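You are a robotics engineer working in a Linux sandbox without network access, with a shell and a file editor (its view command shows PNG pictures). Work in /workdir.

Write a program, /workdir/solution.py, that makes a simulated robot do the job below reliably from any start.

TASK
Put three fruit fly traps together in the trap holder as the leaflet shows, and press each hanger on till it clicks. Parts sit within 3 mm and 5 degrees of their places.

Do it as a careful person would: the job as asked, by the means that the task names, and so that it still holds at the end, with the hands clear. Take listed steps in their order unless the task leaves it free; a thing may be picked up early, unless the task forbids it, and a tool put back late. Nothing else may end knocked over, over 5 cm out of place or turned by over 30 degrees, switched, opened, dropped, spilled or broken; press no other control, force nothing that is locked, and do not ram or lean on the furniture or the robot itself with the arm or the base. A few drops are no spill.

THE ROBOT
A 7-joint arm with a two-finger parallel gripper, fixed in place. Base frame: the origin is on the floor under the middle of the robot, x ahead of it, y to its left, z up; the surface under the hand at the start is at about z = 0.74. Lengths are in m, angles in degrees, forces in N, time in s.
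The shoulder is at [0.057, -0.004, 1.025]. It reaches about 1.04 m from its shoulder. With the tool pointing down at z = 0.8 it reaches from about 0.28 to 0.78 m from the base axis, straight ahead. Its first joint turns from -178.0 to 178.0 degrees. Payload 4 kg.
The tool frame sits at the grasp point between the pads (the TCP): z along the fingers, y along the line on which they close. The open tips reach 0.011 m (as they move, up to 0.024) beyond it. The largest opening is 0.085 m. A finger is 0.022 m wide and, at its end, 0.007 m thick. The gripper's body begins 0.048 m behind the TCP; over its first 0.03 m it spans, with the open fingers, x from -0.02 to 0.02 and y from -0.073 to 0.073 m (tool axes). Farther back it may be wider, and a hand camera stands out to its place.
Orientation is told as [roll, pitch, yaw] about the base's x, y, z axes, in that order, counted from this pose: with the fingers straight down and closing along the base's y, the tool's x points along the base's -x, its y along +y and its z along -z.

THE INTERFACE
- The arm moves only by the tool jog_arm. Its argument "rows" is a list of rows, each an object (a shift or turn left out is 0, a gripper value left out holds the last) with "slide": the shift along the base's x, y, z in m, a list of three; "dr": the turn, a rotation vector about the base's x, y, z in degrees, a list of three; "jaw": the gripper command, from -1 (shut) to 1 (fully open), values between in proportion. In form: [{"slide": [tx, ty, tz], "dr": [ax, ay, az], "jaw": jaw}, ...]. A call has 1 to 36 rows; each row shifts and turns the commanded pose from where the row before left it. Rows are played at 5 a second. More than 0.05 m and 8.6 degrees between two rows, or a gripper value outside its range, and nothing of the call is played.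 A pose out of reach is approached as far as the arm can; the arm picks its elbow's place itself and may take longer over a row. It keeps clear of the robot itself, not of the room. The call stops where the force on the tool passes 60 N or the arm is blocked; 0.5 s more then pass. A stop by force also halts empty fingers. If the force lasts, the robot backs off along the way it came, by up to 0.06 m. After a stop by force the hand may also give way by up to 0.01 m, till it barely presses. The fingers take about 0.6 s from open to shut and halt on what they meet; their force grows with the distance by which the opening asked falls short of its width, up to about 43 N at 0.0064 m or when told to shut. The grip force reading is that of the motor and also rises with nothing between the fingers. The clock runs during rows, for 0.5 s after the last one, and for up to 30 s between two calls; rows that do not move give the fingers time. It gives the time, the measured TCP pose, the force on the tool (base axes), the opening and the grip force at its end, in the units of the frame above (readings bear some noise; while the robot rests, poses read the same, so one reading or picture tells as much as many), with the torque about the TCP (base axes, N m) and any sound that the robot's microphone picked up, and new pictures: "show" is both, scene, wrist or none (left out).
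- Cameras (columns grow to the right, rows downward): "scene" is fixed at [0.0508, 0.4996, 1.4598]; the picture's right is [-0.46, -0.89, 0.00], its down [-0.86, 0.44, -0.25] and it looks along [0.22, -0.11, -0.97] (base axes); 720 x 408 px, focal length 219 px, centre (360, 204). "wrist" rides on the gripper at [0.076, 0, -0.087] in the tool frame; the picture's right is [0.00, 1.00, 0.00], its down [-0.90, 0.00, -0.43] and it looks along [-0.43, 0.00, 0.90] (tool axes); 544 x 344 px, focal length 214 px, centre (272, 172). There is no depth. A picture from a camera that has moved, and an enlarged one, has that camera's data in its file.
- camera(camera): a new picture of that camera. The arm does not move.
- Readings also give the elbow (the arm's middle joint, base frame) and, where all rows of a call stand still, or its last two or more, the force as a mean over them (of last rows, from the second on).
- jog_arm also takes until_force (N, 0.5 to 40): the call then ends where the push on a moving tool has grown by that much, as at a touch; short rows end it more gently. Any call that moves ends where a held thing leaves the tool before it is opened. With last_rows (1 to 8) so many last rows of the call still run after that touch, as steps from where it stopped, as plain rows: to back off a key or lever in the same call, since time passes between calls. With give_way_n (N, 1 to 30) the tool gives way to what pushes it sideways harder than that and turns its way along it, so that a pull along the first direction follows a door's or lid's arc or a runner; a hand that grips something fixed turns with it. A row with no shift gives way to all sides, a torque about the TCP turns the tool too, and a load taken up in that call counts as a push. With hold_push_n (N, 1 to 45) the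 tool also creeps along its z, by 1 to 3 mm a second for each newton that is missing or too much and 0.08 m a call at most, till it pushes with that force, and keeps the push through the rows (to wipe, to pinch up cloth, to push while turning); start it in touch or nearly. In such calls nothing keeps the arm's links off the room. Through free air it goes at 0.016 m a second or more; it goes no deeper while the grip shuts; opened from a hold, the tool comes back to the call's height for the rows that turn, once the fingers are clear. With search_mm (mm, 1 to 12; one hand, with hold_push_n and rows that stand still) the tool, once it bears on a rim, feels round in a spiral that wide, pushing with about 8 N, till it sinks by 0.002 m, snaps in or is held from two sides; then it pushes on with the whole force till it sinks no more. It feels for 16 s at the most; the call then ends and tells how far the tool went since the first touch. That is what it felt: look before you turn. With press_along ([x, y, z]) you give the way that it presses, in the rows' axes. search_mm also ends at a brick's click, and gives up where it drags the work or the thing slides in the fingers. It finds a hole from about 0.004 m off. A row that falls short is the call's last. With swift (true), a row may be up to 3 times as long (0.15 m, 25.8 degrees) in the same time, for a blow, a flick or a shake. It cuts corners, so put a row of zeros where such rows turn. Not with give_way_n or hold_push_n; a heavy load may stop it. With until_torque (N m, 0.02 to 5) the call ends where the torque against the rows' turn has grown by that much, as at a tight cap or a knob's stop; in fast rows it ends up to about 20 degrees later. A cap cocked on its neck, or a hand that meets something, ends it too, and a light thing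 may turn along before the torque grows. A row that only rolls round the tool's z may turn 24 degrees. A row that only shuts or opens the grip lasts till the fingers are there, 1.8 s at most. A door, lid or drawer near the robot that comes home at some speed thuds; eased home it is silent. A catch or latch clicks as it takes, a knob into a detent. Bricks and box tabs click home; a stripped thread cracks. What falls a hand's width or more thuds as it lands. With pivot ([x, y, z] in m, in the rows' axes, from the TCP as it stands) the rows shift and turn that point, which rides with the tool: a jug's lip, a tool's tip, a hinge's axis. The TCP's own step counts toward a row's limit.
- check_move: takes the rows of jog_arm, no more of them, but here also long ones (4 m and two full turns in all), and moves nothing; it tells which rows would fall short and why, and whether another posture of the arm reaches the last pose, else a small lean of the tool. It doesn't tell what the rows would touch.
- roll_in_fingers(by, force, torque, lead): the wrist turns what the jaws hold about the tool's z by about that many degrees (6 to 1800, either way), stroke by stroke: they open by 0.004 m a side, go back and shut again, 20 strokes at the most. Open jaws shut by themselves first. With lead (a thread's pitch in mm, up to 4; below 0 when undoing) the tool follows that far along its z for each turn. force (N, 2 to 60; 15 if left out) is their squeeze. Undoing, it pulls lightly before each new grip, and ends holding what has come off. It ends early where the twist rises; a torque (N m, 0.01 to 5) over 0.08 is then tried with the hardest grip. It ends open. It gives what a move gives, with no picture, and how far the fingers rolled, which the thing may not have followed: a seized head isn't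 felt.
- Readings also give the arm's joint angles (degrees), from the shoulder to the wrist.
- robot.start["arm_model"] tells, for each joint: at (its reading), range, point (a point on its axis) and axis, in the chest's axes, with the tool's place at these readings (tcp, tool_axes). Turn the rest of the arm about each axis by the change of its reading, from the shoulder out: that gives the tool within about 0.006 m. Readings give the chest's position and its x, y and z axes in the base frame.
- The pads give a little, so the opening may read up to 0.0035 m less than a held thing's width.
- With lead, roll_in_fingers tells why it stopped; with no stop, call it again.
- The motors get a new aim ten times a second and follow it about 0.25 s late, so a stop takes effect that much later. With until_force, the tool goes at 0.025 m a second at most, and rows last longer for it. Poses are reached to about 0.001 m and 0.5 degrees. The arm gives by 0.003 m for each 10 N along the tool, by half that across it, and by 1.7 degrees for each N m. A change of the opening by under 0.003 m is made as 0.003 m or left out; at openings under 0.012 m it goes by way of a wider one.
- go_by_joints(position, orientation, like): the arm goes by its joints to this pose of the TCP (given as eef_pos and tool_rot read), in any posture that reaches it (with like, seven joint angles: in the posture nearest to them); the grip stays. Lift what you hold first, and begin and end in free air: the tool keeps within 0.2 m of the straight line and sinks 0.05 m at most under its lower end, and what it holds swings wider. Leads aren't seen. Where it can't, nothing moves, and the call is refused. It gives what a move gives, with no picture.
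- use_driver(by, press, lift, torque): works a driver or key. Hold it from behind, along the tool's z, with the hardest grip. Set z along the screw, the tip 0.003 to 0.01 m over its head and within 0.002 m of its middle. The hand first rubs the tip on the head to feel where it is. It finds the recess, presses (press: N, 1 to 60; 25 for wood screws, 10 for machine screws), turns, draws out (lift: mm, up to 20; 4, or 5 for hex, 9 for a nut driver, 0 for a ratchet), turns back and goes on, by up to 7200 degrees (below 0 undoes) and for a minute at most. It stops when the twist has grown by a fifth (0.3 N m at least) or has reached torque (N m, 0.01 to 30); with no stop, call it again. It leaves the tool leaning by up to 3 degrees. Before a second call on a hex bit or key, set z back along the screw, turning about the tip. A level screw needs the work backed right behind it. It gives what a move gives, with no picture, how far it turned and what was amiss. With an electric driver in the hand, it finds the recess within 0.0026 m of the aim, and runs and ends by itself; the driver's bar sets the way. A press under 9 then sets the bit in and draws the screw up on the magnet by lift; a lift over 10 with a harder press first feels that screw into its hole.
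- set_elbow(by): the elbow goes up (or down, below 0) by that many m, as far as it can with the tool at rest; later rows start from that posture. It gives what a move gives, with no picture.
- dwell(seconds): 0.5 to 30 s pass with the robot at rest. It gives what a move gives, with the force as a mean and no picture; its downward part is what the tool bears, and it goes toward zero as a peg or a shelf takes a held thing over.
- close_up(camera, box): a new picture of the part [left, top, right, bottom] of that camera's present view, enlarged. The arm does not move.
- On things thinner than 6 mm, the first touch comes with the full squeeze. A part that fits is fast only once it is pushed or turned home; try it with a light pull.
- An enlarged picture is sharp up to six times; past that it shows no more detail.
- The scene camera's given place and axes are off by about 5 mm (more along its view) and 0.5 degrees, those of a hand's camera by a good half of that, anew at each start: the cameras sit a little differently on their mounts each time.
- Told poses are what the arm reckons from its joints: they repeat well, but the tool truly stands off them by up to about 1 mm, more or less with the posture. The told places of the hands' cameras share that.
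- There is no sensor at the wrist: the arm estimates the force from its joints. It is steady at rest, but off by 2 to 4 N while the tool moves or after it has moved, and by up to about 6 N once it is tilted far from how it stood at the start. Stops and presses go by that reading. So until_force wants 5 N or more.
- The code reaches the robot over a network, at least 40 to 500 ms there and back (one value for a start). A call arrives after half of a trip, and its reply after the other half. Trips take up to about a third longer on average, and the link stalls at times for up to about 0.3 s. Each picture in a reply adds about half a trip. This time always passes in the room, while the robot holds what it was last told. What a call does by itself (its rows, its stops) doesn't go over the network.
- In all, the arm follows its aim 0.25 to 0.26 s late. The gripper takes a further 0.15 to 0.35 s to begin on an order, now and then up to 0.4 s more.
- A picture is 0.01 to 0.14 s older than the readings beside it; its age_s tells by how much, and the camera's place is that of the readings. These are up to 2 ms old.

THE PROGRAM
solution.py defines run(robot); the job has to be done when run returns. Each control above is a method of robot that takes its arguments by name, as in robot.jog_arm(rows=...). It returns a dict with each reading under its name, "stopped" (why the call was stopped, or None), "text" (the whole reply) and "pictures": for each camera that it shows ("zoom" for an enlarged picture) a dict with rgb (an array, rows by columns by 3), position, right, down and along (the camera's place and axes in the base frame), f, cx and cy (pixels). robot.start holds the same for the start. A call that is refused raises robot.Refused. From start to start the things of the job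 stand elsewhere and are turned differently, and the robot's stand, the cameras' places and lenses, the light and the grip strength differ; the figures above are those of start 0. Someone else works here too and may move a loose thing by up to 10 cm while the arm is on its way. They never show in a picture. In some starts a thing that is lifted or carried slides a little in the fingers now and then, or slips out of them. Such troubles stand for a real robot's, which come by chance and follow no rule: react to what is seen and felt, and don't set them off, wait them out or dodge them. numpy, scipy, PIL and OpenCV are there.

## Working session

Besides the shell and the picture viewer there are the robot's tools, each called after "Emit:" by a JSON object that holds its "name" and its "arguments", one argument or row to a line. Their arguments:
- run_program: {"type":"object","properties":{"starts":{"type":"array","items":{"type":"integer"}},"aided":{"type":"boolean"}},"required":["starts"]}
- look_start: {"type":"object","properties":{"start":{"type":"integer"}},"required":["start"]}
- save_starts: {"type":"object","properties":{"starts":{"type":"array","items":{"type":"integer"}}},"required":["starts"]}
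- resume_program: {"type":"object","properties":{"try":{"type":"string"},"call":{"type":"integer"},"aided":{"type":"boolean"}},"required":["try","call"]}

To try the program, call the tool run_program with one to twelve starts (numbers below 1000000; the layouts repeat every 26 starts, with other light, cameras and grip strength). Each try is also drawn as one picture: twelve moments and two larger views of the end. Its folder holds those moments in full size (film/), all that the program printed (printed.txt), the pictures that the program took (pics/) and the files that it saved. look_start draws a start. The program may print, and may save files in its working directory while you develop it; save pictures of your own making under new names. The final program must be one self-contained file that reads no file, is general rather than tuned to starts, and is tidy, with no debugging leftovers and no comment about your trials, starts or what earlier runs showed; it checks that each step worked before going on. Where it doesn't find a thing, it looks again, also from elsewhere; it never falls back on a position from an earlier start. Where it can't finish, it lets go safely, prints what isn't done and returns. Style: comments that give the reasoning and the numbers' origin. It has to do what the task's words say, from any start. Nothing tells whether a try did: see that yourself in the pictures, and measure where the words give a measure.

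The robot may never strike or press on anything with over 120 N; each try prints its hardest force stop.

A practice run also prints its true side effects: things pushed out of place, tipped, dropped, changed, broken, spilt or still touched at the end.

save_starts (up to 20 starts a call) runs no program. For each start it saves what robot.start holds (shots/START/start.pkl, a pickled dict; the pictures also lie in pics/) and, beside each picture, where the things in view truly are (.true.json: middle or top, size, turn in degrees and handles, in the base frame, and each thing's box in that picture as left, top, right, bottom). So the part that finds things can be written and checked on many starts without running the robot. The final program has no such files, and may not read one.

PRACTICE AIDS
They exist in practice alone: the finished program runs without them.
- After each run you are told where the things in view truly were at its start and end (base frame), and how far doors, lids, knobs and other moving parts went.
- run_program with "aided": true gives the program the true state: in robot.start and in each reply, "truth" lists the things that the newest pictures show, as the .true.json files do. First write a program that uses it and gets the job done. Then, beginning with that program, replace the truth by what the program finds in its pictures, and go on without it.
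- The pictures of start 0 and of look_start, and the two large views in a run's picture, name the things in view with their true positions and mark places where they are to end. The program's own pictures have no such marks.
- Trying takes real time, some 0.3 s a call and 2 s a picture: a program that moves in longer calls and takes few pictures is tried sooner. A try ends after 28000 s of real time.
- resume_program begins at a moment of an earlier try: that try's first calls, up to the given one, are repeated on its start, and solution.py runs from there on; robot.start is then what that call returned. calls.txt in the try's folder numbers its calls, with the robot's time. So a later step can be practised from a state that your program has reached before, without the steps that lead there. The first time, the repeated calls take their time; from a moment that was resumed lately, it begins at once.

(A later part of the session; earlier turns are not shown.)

```bash
cd /workdir && cat src/f_plan.py
```

```text
# ---------------------------------------------------------------- room to move

PLAYS = 14 * MM, 7 * MM         # the jaws open this much wider than a part: as a rule, and in a tight place
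ALL_ROUND = tuple(range(0, 360, 15))
BACK = 0.06                     # the hand waits this far behind a grip: its tips are then 3 cm from the part
MARGIN = 0.015                  # room kept on the way, for parts that were placed from afar


@dataclass(eq=False)
class Thing:
    shape: Shape
    frame: Frame

    @property
    def middle(self):
        return self.frame.out(self.shape.middle)

    @property
    def points(self):
        return self.frame.out(self.shape.surface)

    @property
    def upright(self):
        return self.frame.tilt < 10

    @property
    def resting(self):
        """Whether it lies on the bare table, rather than on or against something."""
        return any(abs(tilt - self.frame.tilt) < 4 and abs(TABLE + height - self.frame.origin[2]) < 3 * MM
                   for tilt, height in self.shape.rests)

    @property
    def level(self):
        """Its frame with y level, whatever its turn about its own axis."""
        return Frame(self.frame.origin, turn('z', bearing(self.frame.axis)) @ turn('y', self.frame.tilt))


@dataclass(frozen=True)
class Hold:
    """How the hand holds a part.

    The part's axis crosses the pads at the angle pitch (0: the fingers point along it
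    from its top).  The axis's point at height above the foot lies inset behind the
    tips and offset from the pads' middle line.  With a twist of 90 about the fingers,
    the jaws close on the part's two ends instead.  Last, the hand may lean about the
    line on which it closes.
    """
    shape: Shape
    band: int
    pitch: float
    height: float
    inset: float = 0.0
    offset: float = 0.0
    twist: float = 0.0
    play: float = PLAYS[0]
    lean: float = 0.0

    def axes(self):
        return turn('y', -self.pitch) @ turn('z', self.twist) @ turn('y', self.lean) * [1, -1, -1]

    @property
    def width(self):
        return self.shape.height if self.twist else self.shape.bands[self.band, 0]

    @property
    def least_width(self):
        return self.width

    @property
    def opening(self):
        return min(self.width + self.play, FULL_OPENING)

    def spanned_by(self, opening):
        """Whether shut jaws are on the part.  The pads give by up to 3.5 mm and the dome's thin wall by some 6 more."""
        return min(self.least_width - 4 * MM, 0.85 * self.least_width) < opening < self.width + 2 * MM

    def on_part(self):
        return Frame(self.height * UP - self.axes @ [self.offset, 0, tip_reach(self.width) - self.inset], self.axes)

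    def hand(self, frame, spin):
        """The hand's frame on a part that has this frame, turned about the part's axis by spin."""
        return frame.spun(spin) @ self.on_part

    def clears(self, frame, points):
        """Whether the hand, shut or opened, stays 2 mm from points that lie round the part's axis."""
        hand = self.hand(frame, 0)
        return all(hand_room(points, hand, opening) > 1.9 * MM for opening in (self.width, self.opening))

    @property
    def contact(self):
        """The length over which each pad (22 mm wide) lies on the part."""
        if self.twist:
            return self.inset
        along = np.arange(*self.shape.bands[self.band, 1:], 0.5 * MM) - self.height
        across = self.offset + along * math.sin(math.radians(self.pitch))
        depth = self.inset + along * math.cos(math.radians(self.pitch))
        return 0.5 * MM * np.sum((np.abs(across) < 10.5 * MM) & (depth > 0) & (depth < 30 * MM))

    def cost(self):
        """A long, deep contact and ample play are safest; a hand square to the part needs the least room."""
        short = 1 - min(self.contact, 22 * MM) / (22 * MM)
        shallow = (0.9 - self.inset / (10 * MM)) ** 2 if 60 < abs(self.pitch) < 120 else 0.0
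        return short + shallow + self.band + abs(wrap(self.pitch, 90)) / 40 + 0.4 * (self.play < PLAYS[0])


class Snatch(Hold):
    """A hold by the part's rims or with the pads' edges, which only serves to get it out of a tight place."""

    def width(self):
        across, closing, _ = ((self.shape.surface - self.height * UP) @ self.axes).T
        return 2 * np.abs(closing[np.abs(across + self.offset) < 13 * MM]).max() + MM     # for between the points

    @property
    def least_width(self):
        """The part may turn square as the jaws close."""
        return min(self.shape.height, self.shape.bands[0, 0])

    def cost(self):
        askew = abs(wrap(self.twist, 90)) * abs(math.sin(math.radians(self.pitch)))
        return ((askew + abs(self.lean)) / 60 + (abs(self.offset) - self.inset) / (10 * MM) + 1
                + 0.4 * (self.play < PLAYS[0]))


def square_holds(shape, band):
    """The holds across a band of a part that are firm and keep the hand off the rest of it."""
    width, low, high = shape.bands[band]
    heights = np.arange(max(low, high - 23 * MM) + 0.5 * MM, high - 2 * MM, (1 + 3 * band) * MM)
    hold = functools.partial(Hold, shape, band)
    every = [hold(0, height) for height in heights]
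    for sign in (1, -1):
        # A hand that leans on an upright part has it near the pads' lower corner.
        every += [hold(sign * pitch, height, 0, -sign * 6 * MM) for pitch in (10, 20, 30) for height in heights]
        every += [hold(sign * pitch, height, 1.5 * MM) for pitch in (40, 50, 130, 140) for height in heights]
        every += [hold(sign * pitch, height, inset * MM)
                  for pitch, inset in ((90, 9), (90, 5), (90, 2), (70, 4), (110, 4)) for height in heights[::2]]
    every += [replace(hold, play=PLAYS[1]) for hold in every if width + PLAYS[1] < FULL_OPENING]
    beyond = np.hypot(*shape.surface[:, :2].T) - width / 2
    rest = shape.surface[(beyond > MM) | (beyond < -8 * MM)]
    return [hold for hold in every if hold.contact > 6.7 * MM and hold.clears(ORIGIN, rest)]


def end_holds(shape):
    """The holds on the two ends of a part that lies on its side."""
    return [Hold(shape, 0, 90, shape.height / 2, inset * MM, offset * MM, twist, play)
            for twist in (90, -90) for inset, offset in ((9, 0), (5, 0), (4, 6), (4, -6)) for play in PLAYS]


@functools.lru_cache(maxsize=None)
def holds(shape):
    """All firm holds on a part, best first."""
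    every = end_holds(shape) if shape.short else []
    for band in range(len(shape.bands)):
        every += square_holds(shape, band)
    return sorted(every, key=lambda hold: hold.cost)


@functools.lru_cache(maxsize=8)
def snatches(shape, tilt):
    """The ways to catch a short part at this tilt round its middle, with the jaws closing along the table."""
    ways = itertools.product((8 * MM, 3 * MM, 0), (0, 7 * MM, -7 * MM), range(0, 360, 15), PLAYS, range(-36, 37, 12))
    every = [Snatch(shape, 0, tilt, shape.middle[2], *way) for way in ways] if shape.short else []
    return sorted(every, key=lambda hold: hold.cost)


@dataclass(frozen=True, eq=False)
class Site:
    """A part's frame at which the hand is to take or leave it.

    spins: the turns of the hand about the part's axis that will do;
    trap:  the parts round the same axis, whose place is so well known that the hand may come close;
    cost:  what speaks against this place.
    """
    frame: Frame
    spins: tuple = ALL_ROUND
    trap: tuple = ()
    cost: float = 0.0


@dataclass(frozen=True)
class Plan:
    cost: float
    hold: Hold
    source: Site
    take: Pose
    target: Site
    leave: Pose


def hand_room(cloud, hand, opening):
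    """The least distance of the hand from the points, up to 3 cm; behind the palm 5 mm count for nothing."""
    local = hand.into(cloud)
    local = local[(np.abs(local - [0.02, 0, -0.16]) < [0.11, 0.11, 0.23]).all(axis=1), None]
    if not len(local):
        return 0.03
    boxes = hand_boxes(opening)
    gaps = np.linalg.norm(np.maximum(np.maximum(boxes[:, 0] - local, local - boxes[:, 1]), 0), axis=2).min(axis=0)
    gaps[BOXES_IN_VIEW:] -= 5 * MM
    return min(0.03, gaps.min())


def hand_height(hand, opening):
    """How far the hand stays above the table; behind the palm 8 mm count for nothing."""
    lowest = (hand_boxes(opening) * hand.axes[2]).min(axis=1).sum(axis=1) + hand.origin[2] - TABLE
    lowest[BOXES_IN_VIEW:] -= 8 * MM
    return lowest.min()


class Scene:
    """What stands where, and how the hand can get at it."""

    def __init__(self, arm, holder, leaflet, outline):
        self.arm, self.holder, self.leaflet, self.outline = arm, holder, leaflet, outline
        self.loose = []
        self.traps = [[] for _ in range(3)]         # the parts put in so far, ring by ring
        self.shunned = []                           # poses at which the hand met something or fell short
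        u, v = np.meshgrid(np.linspace(-BOARD[0], BOARD[0], 45), np.linspace(-BOARD[1], BOARD[1], 13))
        fixed = [holder.out(np.c_[u.flat, v.flat, 0 * u.ravel() + BOARD[2]])]
        fixed += [ring.out(RING.surface) for ring in ring_frames(holder)]
        if leaflet is not None:
            # The sheet is placed to about 1 cm, so it is taken as that much nearer and larger.
            u, z = np.meshgrid(np.linspace(-1, 1, 31) * (LEAFLET_HALF_WIDTH + 0.01),
                               np.linspace(0, LEAFLET_HEIGHT + 0.01, 20))
            fixed.append(leaflet.out(np.c_[u.flat, z.ravel() * np.tan(np.radians(LEAFLET_LEAN)) - 0.01, z.flat]))
        self.fixed = np.concatenate(fixed)

    def things(self):
        return self.loose + sum(self.traps, [])

    def missing(self):
        """The kinds of which fewer than three are accounted for."""
        return [shape for shape in ORDER if sum(thing.shape is shape for thing in self.things()) < 3]

    def due(self, ring):
        """The kind of part that a trap needs next; None once it has all."""
        return (ORDER + (None,))[len(self.traps[ring])]

    def seat(self, shape, ring):
        """The frame that a part is to have in a trap; a hanger's eye then lies along the holder."""
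        trap = self.traps[ring]
        foot = trap[0].frame.origin if trap else ring_frames(self.holder)[ring].origin
        return Frame(at_height(foot, TABLE + BOARD[2] + SEAT[shape]), self.holder.axes)

    def count_in(self, thing, ring):
        """Counts a part to a trap if it is the one due there and stands in its seat, to within a bowl's play."""
        seat = self.seat(thing.shape, ring)
        if thing.shape is not self.due(ring) or not thing.upright or \
                np.abs(thing.frame.origin - seat.origin).max() > 4.5 * MM:
            return False
        axes = turn('z', bearing(thing.frame.axes[:, 0]))
        self.traps[ring].append(Thing(thing.shape, Frame(at_height(thing.frame.origin, seat.origin[2]), axes)))
        return True

    def side(self, point):
        """1 for a point behind the holder, -1 for one in front of it or beyond its ends."""
        along, back, _ = self.holder.into(point)
        return 1 if back > BOARD[1] and abs(along) < BOARD[0] + 0.08 else -1

    def over_stem(self, point):
        return any(apart(point, trap[0].frame.origin) < 12 * MM for trap in self.traps if trap)

    def blocks(self, thing, ring):
        """Whether a loose part reaches over a trap's place."""
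        offsets = ring_frames(self.holder)[ring].into(thing.points)
        return np.hypot(offsets[:, 0], offsets[:, 1]).min() < BOWL.radius

    def cloud(self, without=(), built=()):
        """Points on everything; built: shapes that are taken as already in all three traps."""
        things = [thing for thing in self.things() if thing not in without]
        things += [Thing(shape, self.seat(shape, ring)) for shape in built for ring in range(3)]
        return np.concatenate([self.fixed] + [thing.points for thing in things])

    def future(self, thing, gone=()):
        """Points on everything else as it will stand during this part's own step, less the parts that are gone."""
        step = ORDER.index(thing.shape)
        used = [other for other in self.loose if other.shape in ORDER[:step]]
        return self.cloud([thing, *used, *gone], ORDER[:step + 1])

    def on_table(self, points):
        """Where a loose part's middle can be."""
        allowed = inside(self.outline, points) > 0.015
        if self.leaflet is not None:
            local = self.leaflet.into(points)
            allowed &= (np.abs(local[..., 0]) > LEAFLET_HALF_WIDTH + 0.02) | (local[..., 1] < -0.003)
        return allowed

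    def vacant(self, points, shape):
        """Where the middle of a further part of this shape can be."""
        local = np.abs(self.holder.into(points))
        allowed = self.on_table(points) & ((local[..., 0] > BOARD[0]) | (local[..., 1] > BOARD[1]))
        for thing in self.loose:
            gaps = np.linalg.norm((points - thing.middle)[..., :2], axis=-1)
            allowed &= gaps > 0.8 * (thing.shape.radius + shape.radius)
        return allowed

    def possible(self, thing):
        """Whether a part can be there: over the table, and with nothing else in the core of its body."""
        core = 0.7 * min(thing.shape.radius, thing.shape.middle[2])
        others = np.concatenate([other.points for other in self.loose] + [self.fixed])
        return (self.on_table(thing.middle) and thing.points[:, 2].min() > TABLE - 4 * MM
                and np.linalg.norm(others - thing.middle, axis=1).min() > core
                and all(np.linalg.norm(other.middle - thing.middle) > 2 * core
                        for other in self.things() if other.shape is thing.shape))

    def brink(self, points):
        """From 1 at the table's edge to 0 at 17 cm from it, which is about as far as a dropped part rolls."""
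        return np.clip(1 - inside(self.outline, points) / 0.17, 0, 1)

    def spot(self, frame, spins=ALL_ROUND):
        """The site for a part that is to be put on the table."""
        return Site(frame, spins, cost=2.5 * self.brink(frame.origin))

    def free_spots(self, thing, count=8):
        """Places on the table within easy reach, with room round them also once the traps stand."""
        grid = plan_grid(self.holder, TABLE, 0.02)
        room = cKDTree(self.cloud([thing], ORDER)[:, :2]).query(grid[..., :2])[0]
        radius = np.linalg.norm((grid - self.arm.shoulder)[..., :2], axis=2)
        way = np.linalg.norm(grid - thing.middle, axis=2)
        merit = 0.1 + np.minimum(room, 0.11) - 0.04 * way - 0.05 * self.brink(grid)
        merit *= (self.on_table(grid) & (inside(self.outline, grid) > 0.04 + thing.shape.radius)
                  & (radius > 0.36) & (radius < 0.64) & (room > thing.shape.radius + 0.025))
        return peaks(merit, grid, 0.07, 0, count)

    def approaches(self, hold, site):
        """(cost, spin) for each spin that the arm can reach, cheapest first."""
        arm, options = self.arm, []
        for spin in site.spins:
            hand = hold.hand(site.frame, spin)
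            slant, pose = 180 - hand.tilt, Pose.of(hand)
            if slant > 75 or arm.strain(pose) > 0.9:
                continue
            strain = max(map(arm.strain, (pose, pose.shifted(BACK * UP), pose.backed(BACK))))
            swing = arm.swing(pose)
            effort = abs(swing - arm.swing(arm.aim)) / 1200 + (swing / 350) ** 2 + abs(pose.roll) / 60
            effort += max(0.0, slant - 52) / 12     # a hand that lies flat sweeps over much of the table
            effort += 2 * sum(apart(pose.tcp, other.tcp) < 0.02 and abs(wrap(pose.heading - other.heading)) < 25
                              for other in self.shunned)
            if strain < 0.9:
                options.append((1.5 * strain ** 2 + effort + site.cost, spin))
        return sorted(options)

    def access(self, hold, site, options, cloud, limit):
        """(cost, pose) of the best of the options with room for the hand; no pose if none costs under limit."""
        best = limit, None
        if site.trap and not hold.clears(site.frame, np.concatenate([thing.points for thing in site.trap])):
            return best
        for cost, spin in options:
            if cost >= best[0]:
                break
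            hand = hold.hand(site.frame, spin)
            if hand_height(hand, hold.width) < 1.9 * MM or hand_height(hand, hold.opening) < MM:
                continue
            room = hand_room(cloud, hand, hold.opening)
            if room > 2.5 * MM:     # also on the way in, and on the way up
                room = min(room, *(hand_room(cloud, hand.shifted(by), hold.opening)
                                   for by in (-0.03 * hand.axis, 0.03 * UP)))
                cost += 1.5 * max(0.0, 1 - room / 0.018) ** 2
                if room > 2.5 * MM and cost < best[0]:
                    best = cost, Pose.of(hand)
        return best

    def ease(self, thing, cloud):
        """The cost of the best way to pick a part up firmly."""
        site = Site(thing.level)
        plan = self.plan(holds(thing.shape), site, [site], cloud)
        return 0.5 * (plan.cost + plan.hold.cost) if plan else np.inf

    def plan(self, choice, source, targets, cloud):
        """The cheapest way to bring a part from a source to one of the targets by one of a choice of holds, or None.

        cloud holds everything but the part and the sites' traps, each of which is in the way at the other sites.
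        """
        best, limit, known, near, sites = None, np.inf, {}, {}, [source] + targets
        built = {thing for site in sites for thing in site.trap}
        for site in sites:
            points = np.concatenate([cloud] + [thing.points for thing in built - set(site.trap)])
            near[site] = points[np.linalg.norm(points - site.frame.origin, axis=1) < 0.42]
        for hold in choice:
            if hold.cost >= limit:
                break
            kind = hold.band, hold.pitch, hold.twist, hold.lean     # the reach hardly depends on the rest
            if kind not in known:
                known[kind] = {site: self.approaches(hold, site) for site in near}
            options = known[kind]
            least = min((options[site][0][0] for site in targets if options[site]), default=np.inf)
            if least == np.inf:
                continue
            first, take = self.access(hold, source, options[source], near[source], limit - hold.cost - least)
            for site in targets if take else ():
                second, leave = self.access(hold, site, options[site], near[site], limit - hold.cost - first)
                if leave:
                    limit = hold.cost + first + second
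                    best = Plan(limit, hold, source, take, site, leave)
        return best

    def route(self, goal, opening, held=None):
        """Waypoints to the goal: to a height, across and to the goal's height, as low as leaves room.

        held is a Thing in the hand's axes.  It is kept over the table and carried low, where a fall
        does least harm.  The arm may also draw in, since far out it can't rise much, or step aside.
        """
        arm, cloud, start = self.arm, self.cloud(), self.arm.aim

        def room(pose):
            hand = pose.frame
            gaps = [hand_room(cloud, hand, opening), hand_height(hand, opening)]
            if held:
                part = Thing(held.shape, hand @ held.frame)
                gaps += [held.shape.distance(part.frame.into(cloud)).min(), part.points[:, 2].min() - TABLE]
            return min(gaps)

        def from_edge(pose):
            return min(0.05, inside(self.outline, pose.tcp)) if held else 0.05

        def raised(pose, z, limit, aside):
            return arm.polar(min(arm.radius(pose.tcp), limit), arm.azimuth(pose.tcp) + aside, z, arm.swing(pose),
                             pose.lean, pose.roll)

        def margin(pose, leg):
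            """Close to either end there need be no more room than at that end."""
            away = [0.0 if leg == own else 0.2 * np.linalg.norm(pose.tcp - end.tcp)
                    for own, end in ((0, start), (2, goal))]
            return min(MARGIN, *(at_ends + away))

        at_ends = np.array([room(start), room(goal)]) - 2 * MM
        most = max(1.0, arm.strain(start), arm.strain(goal)) + 0.01
        edge = min(from_edge(start), from_edge(goal)) - 0.01
        low, high = sorted((start.tcp[2], goal.tcp[2]))
        heights = np.arange(low if held else high, max(1.16, high + 0.01), 0.02)
        heights = heights if held else np.r_[heights, np.arange(high - 0.03, low, -0.03)]
        asides = [(0, 0), (5, 0), (-5, 0), (0, 5), (0, -5), (12, 0), (-12, 0)]
        for (first, last), z, limit in itertools.product(asides, heights, (1.0, 0.76, 0.7, 0.62, 0.54, 0.47, 0.4)):
            way = [raised(start, z, limit, first), raised(goal, z, limit, last), goal]
            poses = [(pose, leg) for leg, ends in enumerate(zip([start] + way, way)) for pose in arm.path(*ends, 0.02)]
            if all(arm.strain(pose) < most and from_edge(pose) > edge for pose, _ in poses) and \
                    all(room(pose) > margin(pose, leg) for pose, leg in poses):
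                return way
        return None
```

```bash
cd /workdir && cat src/h_job.py
```

```text
# ---------------------------------------------------------------- the job

class Job:
    TOUCH = 7.0                 # N; the force reading wanders by up to 4 N while the arm moves
    PRESS = 35.0                # N; push fits take up to 30 N
    AWKWARD = 1.2               # the cost of a pick-up with about 5 mm of room round the fingers
    # The task allows 3 mm and 5 degrees, and the camera measures to about 1 mm and 1.5 degrees.
    OFF_CENTRE, OFF_LINE = 2 * MM, 3.0
    TRIES, PATIENCE = 6, 16     # mishaps after which a step, and the whole job, is given up

    def __init__(self, robot):
        self.arm = Arm(robot)
        self.eyes = Eyes(robot, self.arm)
        self.held = None                # a Thing whose frame is in the hand's axes
        self.plan = None                # the plan by which it was taken
        self.upset = False              # a mishap has happened since the last look round
        self.mishaps = 0
        self.clicked = [False] * 3      # for each ring, whether its hanger has clicked

    @property
    def scene(self):
        return self.eyes.scene

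    def do(self):
        self.persist(self.eyes.explore)
        for shape in ORDER if self.scene else ():
            self.persist(self.make_room, shape)
            for ring in range(3):
                self.persist(self.build, shape, ring)

    def finish(self):
        """Empties the hand, takes it clear of the work and tells what is not done."""
        with contextlib.suppress(Mishap):
            self.free_hand()
        with contextlib.suppress(Mishap):
            self.eyes.travel(self.arm.polar(0.45, self.arm.azimuth(self.arm.aim.tcp), Eyes.HIGH, 0))
        self.report()

    def persist(self, step, *arguments):
        """Does a step; after a mishap it frees the hand, looks round and tries anew."""
        for _ in range(min(self.TRIES, self.PATIENCE - self.mishaps)):
            try:
                if self.upset and self.scene:
                    self.free_hand()
                    self.eyes.survey()
                self.upset = False
                return step(*arguments)
            except (Mishap, self.arm.robot.Refused) as mishap:
                print(f'Looking again, since {mishap}.')
                self.upset, self.mishaps = True, self.mishaps + 1
            except Failure as failure:
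                print(f'Leaving a step undone, since {failure}.')
                return

    def build(self, shape, ring):
        """One step of the leaflet on one trap.  The last step ends with mending what is still wrong."""
        self.add(shape, ring)
        for _ in range(4):
            if self.scene.due(ring) or not self.fault(ring):
                break
            if self.clicked[ring]:
                self.straighten(ring)
            else:
                self.press_from_above(ring)

    def fault(self, ring):
        """What is wrong with a trap that has all its parts, or None."""
        holder, hanger = self.scene.holder, self.scene.traps[ring][-1].frame
        if not self.clicked[ring]:
            return 'its hanger has not clicked'
        if apart(hanger.origin, ring_frames(holder)[ring].origin) > self.OFF_CENTRE:
            return 'it stands off the middle of its ring'
        if abs(wrap(bearing(hanger.axes[:, 0]) - bearing(holder.axes[:, 0]), 180)) > self.OFF_LINE:
            return "its hanger's eye does not lie along the holder"
        return None

    def report(self):
        faults = []
        for ring in range(3):
            lacking = ORDER[len(self.scene.traps[ring]) if self.scene else 0:]
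            fault = 'it lacks its ' + ', '.join(shape.name for shape in lacking) if lacking else self.fault(ring)
            if fault:
                faults.append(f'Trap {ring + 1} is not done: {fault}.')
        print('\n'.join(faults) or 'All three traps are together, and each hanger has clicked.')

    # -------- choosing

    def plan_seat(self, thing, ring):
        """A plan that takes a part straight into a trap, or None."""
        scene, shape = self.scene, thing.shape
        if not thing.upright:
            return None
        if shape is HANGER:     # the hand keeps its angle to the eye, which is best measured edge on
            choices = [((spin, spin + 180),) * 2 for spin in (0, 45, 135, 90)]
        else:                   # the camera faces the stem, or looks along the holder, as the part comes up to it
            side = 0 if shape is BOWL else scene.side(thing.middle)
            choices = [(ALL_ROUND, tuple(spin for spin in ALL_ROUND if side * level(spin)[1] < 0.01))]
        trap = tuple(scene.traps[ring])
        seat, cloud = scene.seat(shape, ring).shifted(SLIDE.get(shape, 0) * UP), scene.cloud((thing,) + trap)
        if shape is BOWL:       # a push bends the arm outward, so the later steps drag a trap about 1 mm that way
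            seat = seat.shifted(-0.8 * MM * level(self.arm.azimuth(seat.origin)))
        plans = (scene.plan(holds(shape), Site(thing.frame, taking), [Site(seat, leaving, trap)], cloud)
                 for taking, leaving in choices)
        return next(filter(None, plans), None)

    def plan_stand(self, thing, spots, cloud):
        targets = [self.scene.spot(Frame(spot + STAND_GAP.get(thing.shape, 0) * UP, np.eye(3))) for spot in spots]
        return self.scene.plan(holds(thing.shape), Site(thing.level), targets, cloud)

    def plan_lay(self, thing, spots, cloud):
        """A plan that leaves a part lying on one of the spots, if possible so that it can be stood up from there."""
        scene, shape = self.scene, thing.shape
        later, anyhow = scene.future(thing), []
        for spot in spots:
            lying = [scene.spot(resting_frame(shape, spot, shape.rests[1], heading)) for heading in range(0, 360, 45)]
            chances = {site: self.plan_stand(Thing(shape, site.frame), [spot], later) for site in lying}
            handy = sorted(filter(chances.get, lying), key=lambda site: chances[site].cost)[:3]
            if plan := scene.plan(holds(shape), Site(thing.level), handy, cloud):
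                return plan
            anyhow += lying
        return scene.plan(holds(shape), Site(thing.level), anyhow, cloud)

    def plan_snatch(self, thing, spots, cloud):
        """A plan that brings a part to one of the spots just as it lies."""
        start = thing.level
        moved = [Frame(at_height(spot, start.origin[2]), turn('z', angle) @ start.axes)
                 for spot in spots[:4] for angle in (0, 90, 180, 270)]
        return self.scene.plan(snatches(thing.shape, round(start.tilt)), Site(start, (0,)),
                               [self.scene.spot(frame, (0,)) for frame in moved], cloud)

    def plan_table(self, thing):
        """A plan that puts a part on a free spot: upright if it can be, and else as well as it can be."""
        spots, cloud = self.scene.free_spots(thing), self.scene.cloud([thing])
        planners = [self.plan_stand] + [self.plan_lay] * (not thing.upright) + [self.plan_snatch]
        return next(filter(None, (planner(thing, spots, cloud) for planner in planners)), None)

    @staticmethod
    def handiest(things, planner):
        """The part for which the planner has the best plan, or None."""
        plans = [(planner(thing), thing) for thing in things]
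        plans = [(round(plan.target.frame.tilt), plan.cost, k) for k, (plan, _) in enumerate(plans) if plan]
        return things[min(plans)[2]] if plans else None

    def in_the_way(self, things):
        """The loose part near these that is the easiest to move off, or None."""
        neighbours = [other for other in self.scene.loose
                      if other not in things and any(apart(other.middle, thing.middle) < 0.13 for thing in things)]
        return self.handiest(neighbours, self.plan_table)

    def make_room(self, next_shape):
        """Moves the parts of later steps that the hand could hardly get at once the traps have grown."""
        scene = self.scene
        for thing in [thing for thing in scene.loose if ORDER.index(thing.shape) > ORDER.index(next_shape)]:
            # Its loose neighbours do not count, since those can still be moved then.
            later = scene.ease(thing, scene.future(thing, scene.loose))
            if later > self.AWKWARD and later >= scene.ease(thing, scene.cloud(scene.loose)) + 0.2:
                if not self.plan_table(thing) and (neighbour := self.in_the_way([thing])):
                    self.shift(neighbour)
                if self.plan_table(thing):
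                    self.shift(thing)

    def add(self, shape, ring):
        """Puts the handiest part of a kind into a trap, after standing it up or clearing the way if need be."""
        scene, to_seat = self.scene, functools.partial(self.plan_seat, ring=ring)
        for _ in range(8):
            if scene.due(ring) is not shape:
                return
            things = [thing for thing in scene.loose if thing.shape is shape]
            if not things:
                raise (Mishap if shape in self.eyes.sought() else Failure)(f'no further {shape.name} was found')
            things = [thing for thing in things if scene.blocks(thing, ring)] or things
            if thing := self.handiest(things, to_seat):
                if self.take(thing, to_seat):
                    return self.fit(ring)
                continue
            thing = self.handiest(things, self.plan_table) or self.in_the_way(things)
            if not thing:
                raise Failure(f'the hand cannot get at a {shape.name}')
            self.shift(thing)
        raise Failure(f'no {shape.name} would stand ready')

    # -------- handling

    def shift(self, thing):
        if self.take(thing, self.plan_table):
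            self.set_down(self.plan.leave, self.plan.target.frame)

    @contextlib.contextmanager
    def attempt(self, pose):
        """If a move to or from this pose goes wrong, later plans prefer other ways."""
        try:
            yield
        except Mishap:
            self.scene.shunned.append(pose)
            raise

    def take(self, thing, planner):
        """Picks a part up after a look from just behind the grip; false if that look leaves the planner no way."""
        arm, shape = self.arm, thing.shape
        for looks in range(4):
            plan = planner(thing)
            if plan is None:
                return False
            arm.set_jaws(plan.hold.opening)
            ready = plan.take.backed(BACK)
            if looks and np.linalg.norm(ready.tcp - arm.aim.tcp) < 0.012 and \
                    abs(wrap(ready.heading - arm.aim.heading)) < 20:
                break
            with self.attempt(plan.take):
                self.eyes.travel(ready)
            if not self.eyes.confirm(thing):
                self.scene.loose.remove(thing)
                self.eyes.last_seen[shape] = thing.middle
                raise Mishap(f'the {shape.name} is no longer where it was')
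        self.scene.loose.remove(thing)
        self.grip(thing, plan)
        arm.move(plan.take.shifted(0.025 * UP), step=0.01)
        return True

    def grip(self, thing, plan):
        """Shuts the jaws on a part with their full force, from just behind the grip."""
        arm, shape, ready = self.arm, thing.shape, plan.take.backed(BACK)
        self.eyes.last_seen[shape] = thing.middle
        with self.attempt(plan.take):
            arm.move(ready)
            if arm.feel(plan.take, self.TOUCH):
                arm.move(ready)
                raise Mishap(f'the hand met something on its way to the {shape.name}')
            arm.set_jaws(0)
            if not plan.hold.spanned_by(arm.opening):
                arm.set_jaws(plan.hold.opening)
                arm.move(ready)
                raise Mishap(f'the jaws did not close on the {shape.name} as they should')
        in_hand = arm.pose.frame.inverse() @ thing.frame
        # The closing jaws have centred the part between them.
        off_centre = in_hand.out(plan.hold.height * UP)[1]
        self.held, self.plan = Thing(shape, in_hand.shifted([0, -off_centre, 0])), plan

    def holding(self):
        return self.held is not None and self.plan.hold.spanned_by(self.arm.opening)

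    def check_grip(self):
        if not self.holding():
            raise Mishap(f'the {self.held.shape.name} slipped in the fingers')

    def gauge(self):
        """Measures how the held part sits in the hand."""
        self.check_grip()
        if isinstance(self.plan.hold, Snatch):      # it is only put down again, which needs no measure
            return
        shape = self.held.shape
        view = self.eyes.close_look(shape, self.arm.pose.frame.out(self.held.middle))
        hand = view.tool
        spun = [(hand @ self.held.frame).spun(spin) for spin in spins(shape, 15)]
        expected = search([view], shape, spun, np.zeros((1, 3)), 1.5 * MM)[0]
        # Between flat pads it can slide along them and turn about the line on which they close.
        turned = [frame.turned(rotvec(angle * hand.axes[:, 1]), hand.origin)
                  for frame in spun for angle in np.radians(np.arange(-30, 31, 5))]
        slid = search([view], shape, turned, lattice(hand.axes.T[::2], 0.015, 1.5 * MM), 1.5 * MM)[0]
        freedom = 2, 0.5, 2, 0.7, 2, 6 if shape is HANGER else 0
        stayed, moved = (refine([view], shape, frame, hand.axes, freedom) for frame in (expected, slid))
        frame, found = moved if moved[1] > stayed[1] + 0.08 else stayed
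        if found < 0.3:
            raise Mishap(f'the {shape.name} does not sit in the hand as it should')
        self.held.frame = hand.inverse() @ frame

    def placing(self, target, align=False):
        """The hand's pose that brings the held part to a frame, with the least turning.

        align: a hanger's eye is also measured, and turned into the frame's xz plane.
        """
        part = self.arm.pose.frame @ self.held.frame
        if align:
            part = self.eyes.measure_eye(part)
            self.held.frame = self.arm.pose.frame.inverse() @ part
        axes = Rotation.align_vectors(target.axis, part.axis)[0].as_matrix() @ part.axes
        if align:
            axes = turn('z', wrap(bearing(target.axes[:, 0]) - bearing(axes[:, 0]), 180)) @ axes
        return Pose.of(Frame(target.origin, axes) @ self.held.frame.inverse())

    def let_go(self):
        if self.held:
            self.held = None
            self.arm.set_jaws(self.plan.hold.opening)

    def set_down(self, pose, target):
        """Puts the held part on the table at a frame, where the hand will have about this pose."""
        arm, shape = self.arm, self.held.shape
        self.eyes.travel(pose.shifted(0.04 * UP), self.held)
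        self.gauge()
        down = self.placing(target)
        down = down.shifted(max(0.0, MM - hand_height(down.frame, arm.opening)) * UP)
        arm.move(down.shifted(0.015 * UP))
        if arm.feel(down, self.TOUCH, 0.003) and arm.pose.tcp[2] > down.tcp[2] + 4 * MM:
            self.scene.shunned.append(pose)
            raise Mishap(f'the {shape.name} did not get down to the table')
        placed = Thing(shape, down.frame @ self.held.frame)
        if placed.upright:
            placed.frame = Frame(at_height(placed.frame.origin, TABLE), placed.frame.axes)
        self.scene.loose.append(placed)
        self.let_go()
        arm.move(arm.aim.backed(BACK), step=0.02)

    def free_hand(self):
        """Puts a part that is still in the jaws back where it came from, or else down where the hand is."""
        arm, plan = self.arm, self.plan
        if self.holding():
            with contextlib.suppress(Mishap):
                self.set_down(plan.take, plan.source.frame)
        if self.held and arm.opening > 2 * MM and not self.scene.over_stem(arm.pose.frame.out(self.held.frame.origin)):
            # It is not known how it sits, as when a hanger has slid till the jaws caught its eye.
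            # Over a stem it may have dropped onto that, and is not to be dragged off sideways.
            dangling = Thing(self.held.shape, self.held.frame.shifted([0, 0, 0.02]))
            with contextlib.suppress(Mishap):
                self.eyes.travel(plan.take.shifted(0.05 * UP), dangling)
            arm.feel(arm.aim.shifted(min(0.0, plan.take.tcp[2] - arm.aim.tcp[2]) * UP), self.TOUCH, 0.003)
        if self.held:
            self.eyes.last_seen[self.held.shape] = arm.pose.frame.out(self.held.middle)
            if arm.opening > 2 * MM:
                self.let_go()
            self.held = None
            arm.move(arm.aim.shifted(0.03 * UP), step=0.02)

    # -------- building

    def hovers(self, ready):
        """Poses from which to measure the held part, before it goes to the pose ready over its seat.

        Beside the holder a part that slips falls clear of the open trap, and best so far from it that
        the hand can get at it again.  Close to the stem the two are measured better against each other,
        which serves for further tries.
        """
        shape, scene = self.held.shape, self.scene
        if shape is BOWL:
            return [ready] * 3
        outward = scene.side(self.plan.source.frame.origin) * scene.holder.axes[:, 1]
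        beside = [ready.shifted((BOARD[1] + radius + MARGIN + 2 * MM) * outward)
                  for radius in (DOME.radius, shape.radius)]
        close = ready.shifted(-(shape.radius + 8 * MM) * level(ready.heading))
        return [pose for pose in beside if self.arm.strain(pose) < 0.9][:1] + [close] * 3

    def fit(self, ring):
        """Lowers the held part into its ring, or threads it onto the stem."""
        arm, shape, seat = self.arm, self.held.shape, self.plan.target.frame
        entry = (TABLE + RING.height if shape is BOWL else TABLE + BOARD[2] + BOWL.height) - seat.origin[2]
        clear = (entry + MARGIN + 2 * MM) * UP
        hovers = self.hovers(self.plan.leave.shifted(clear))
        for number, hover in enumerate(hovers, 1):
            self.eyes.travel(hover, self.held)
            self.gauge()
            if shape is not BOWL:
                bowl = self.scene.traps[ring][0]
                if not self.eyes.measure_stem(bowl) and number < len(hovers):
                    continue
                seat = Frame(at_height(bowl.frame.origin, seat.origin[2]), seat.axes)
            down = self.placing(seat, align=shape is HANGER)
            arm.move(down.shifted(clear), down.shifted((entry + 4 * MM) * UP))
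            self.check_grip()
            # An unclicked hanger stands 2 mm above its seat.
            if self.lower(down.shifted(3 * MM * UP) if shape is HANGER else down, down.shifted(clear)):
                break
        else:
            raise Mishap(f'the {shape.name} would not go down to its seat')
        if shape is HANGER and self.holding():
            self.press()
        self.leave_trap(shape, ring)

    def lower(self, down, back):
        """Feels the way down to a pose, the first 12 mm at half speed; if held up, it goes back and returns false.

        A part that slips here is left to find its seat: the jaws may have shut on the stem, and must not lift that.
        """
        arm = self.arm
        entered = down.shifted(max(0.0, arm.aim.tcp[2] - down.tcp[2] - 0.012) * UP)
        stopped = arm.feel(entered, self.TOUCH, 0.002) or arm.feel(down, self.TOUCH)
        if not stopped or arm.pose.tcp[2] < down.tcp[2] + 3 * MM or not self.holding():
            return True
        with contextlib.suppress(Mishap):
            arm.move(back)
        return not self.holding()

    def press(self):
        """Pushes down on a hanger till it clicks, by 8 mm at most.  The arm is springy: a step adds about 3 N."""
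        arm, start = self.arm, self.arm.pose.tcp[2]
        for _ in range(20):
            if arm.catch or arm.push > self.PRESS or arm.pose.tcp[2] < start - 8 * MM:
                break
            if arm.play([arm.aim.shifted(-2 * MM * UP)] * 2):
                break
        arm.play(arm.path(arm.aim, arm.pose, 0.005) + [arm.pose] * 2)     # takes the push off before the jaws open

    def leave_trap(self, shape, ring):
        """Lets go, rises till the tips are 2 cm above a finished trap, and checks the part's seat."""
        arm, scene = self.arm, self.scene
        del scene.traps[ring][ORDER.index(shape):]
        self.eyes.last_seen[shape] = middle = scene.seat(shape, ring).out(shape.middle)
        self.let_go()
        if arm.catch is not None:
            self.clicked[ring], arm.catch = arm.catch, None
        top = TABLE + BOARD[2] + SEAT[HANGER] + HANGER.height
        arm.move(arm.aim.shifted((top + 0.02 + tip_reach(arm.opening) - arm.aim.tcp[2]) * UP), step=0.02)
        if not self.eyes.admit(self.eyes.close_look(shape, middle), shape, ring):
            raise Mishap(f'the {shape.name} does not sit as it should')

    def press_from_above(self, ring):
        """Presses a hanger on by the top of its eye with the shut fingertips, which cannot slide on it."""
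        arm, hanger = self.arm, self.scene.traps[ring][-1].frame
        top = hanger.out((HANGER.height + 2 * MM) * UP)
        heading = arm.azimuth(top) + wrap(bearing(hanger.axes[:, 0]) - arm.azimuth(top), 180)
        upright = Pose(top, heading).backed(tip_reach(0)).frame
        for lean in (0, 10, 20):        # far out the fingers have to point away from the robot
            touch = Pose.of(upright.turned(rotvec(math.radians(lean) * level(arm.azimuth(top) - 90)), top))
            if arm.strain(touch.shifted(0.03 * UP)) < 0.9:
                break
        arm.set_jaws(0)
        self.eyes.travel(touch.shifted(0.025 * UP))
        arm.feel(touch, self.TOUCH, 0.003)
        self.press()
        self.leave_trap(HANGER, ring)

    def straighten(self, ring):
        """Centres and turns a trap by its clicked hanger, on which it hangs when that is lifted by 1 mm."""
        arm, scene, trap = self.arm, self.scene, self.scene.traps[ring]
        site = Site(trap[-1].frame, (0, 180), tuple(trap[:-1]))
        plan = scene.plan(holds(HANGER), site, [site], scene.cloud(trap))
        if plan is None:
            raise Failure('the hand cannot get at a hanger on its trap')
        arm.set_jaws(plan.hold.opening)
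        self.eyes.travel(plan.take.backed(BACK))
        self.grip(trap[-1], plan)
        with contextlib.suppress(Mishap):       # come what may, the trap is let go of in its ring
            self.gauge()
            foot = at_height(ring_frames(scene.holder)[ring].origin, arm.pose.frame.out(self.held.frame.origin)[2])
            down = self.placing(Frame(foot, scene.holder.axes), align=True)
            arm.move(arm.aim.shifted(MM * UP), down.shifted(MM * UP), down)
        self.leave_trap(HANGER, ring)


def run(robot):
    job = Job(robot)
    try:
        job.do()
    finally:
        job.finish()
```

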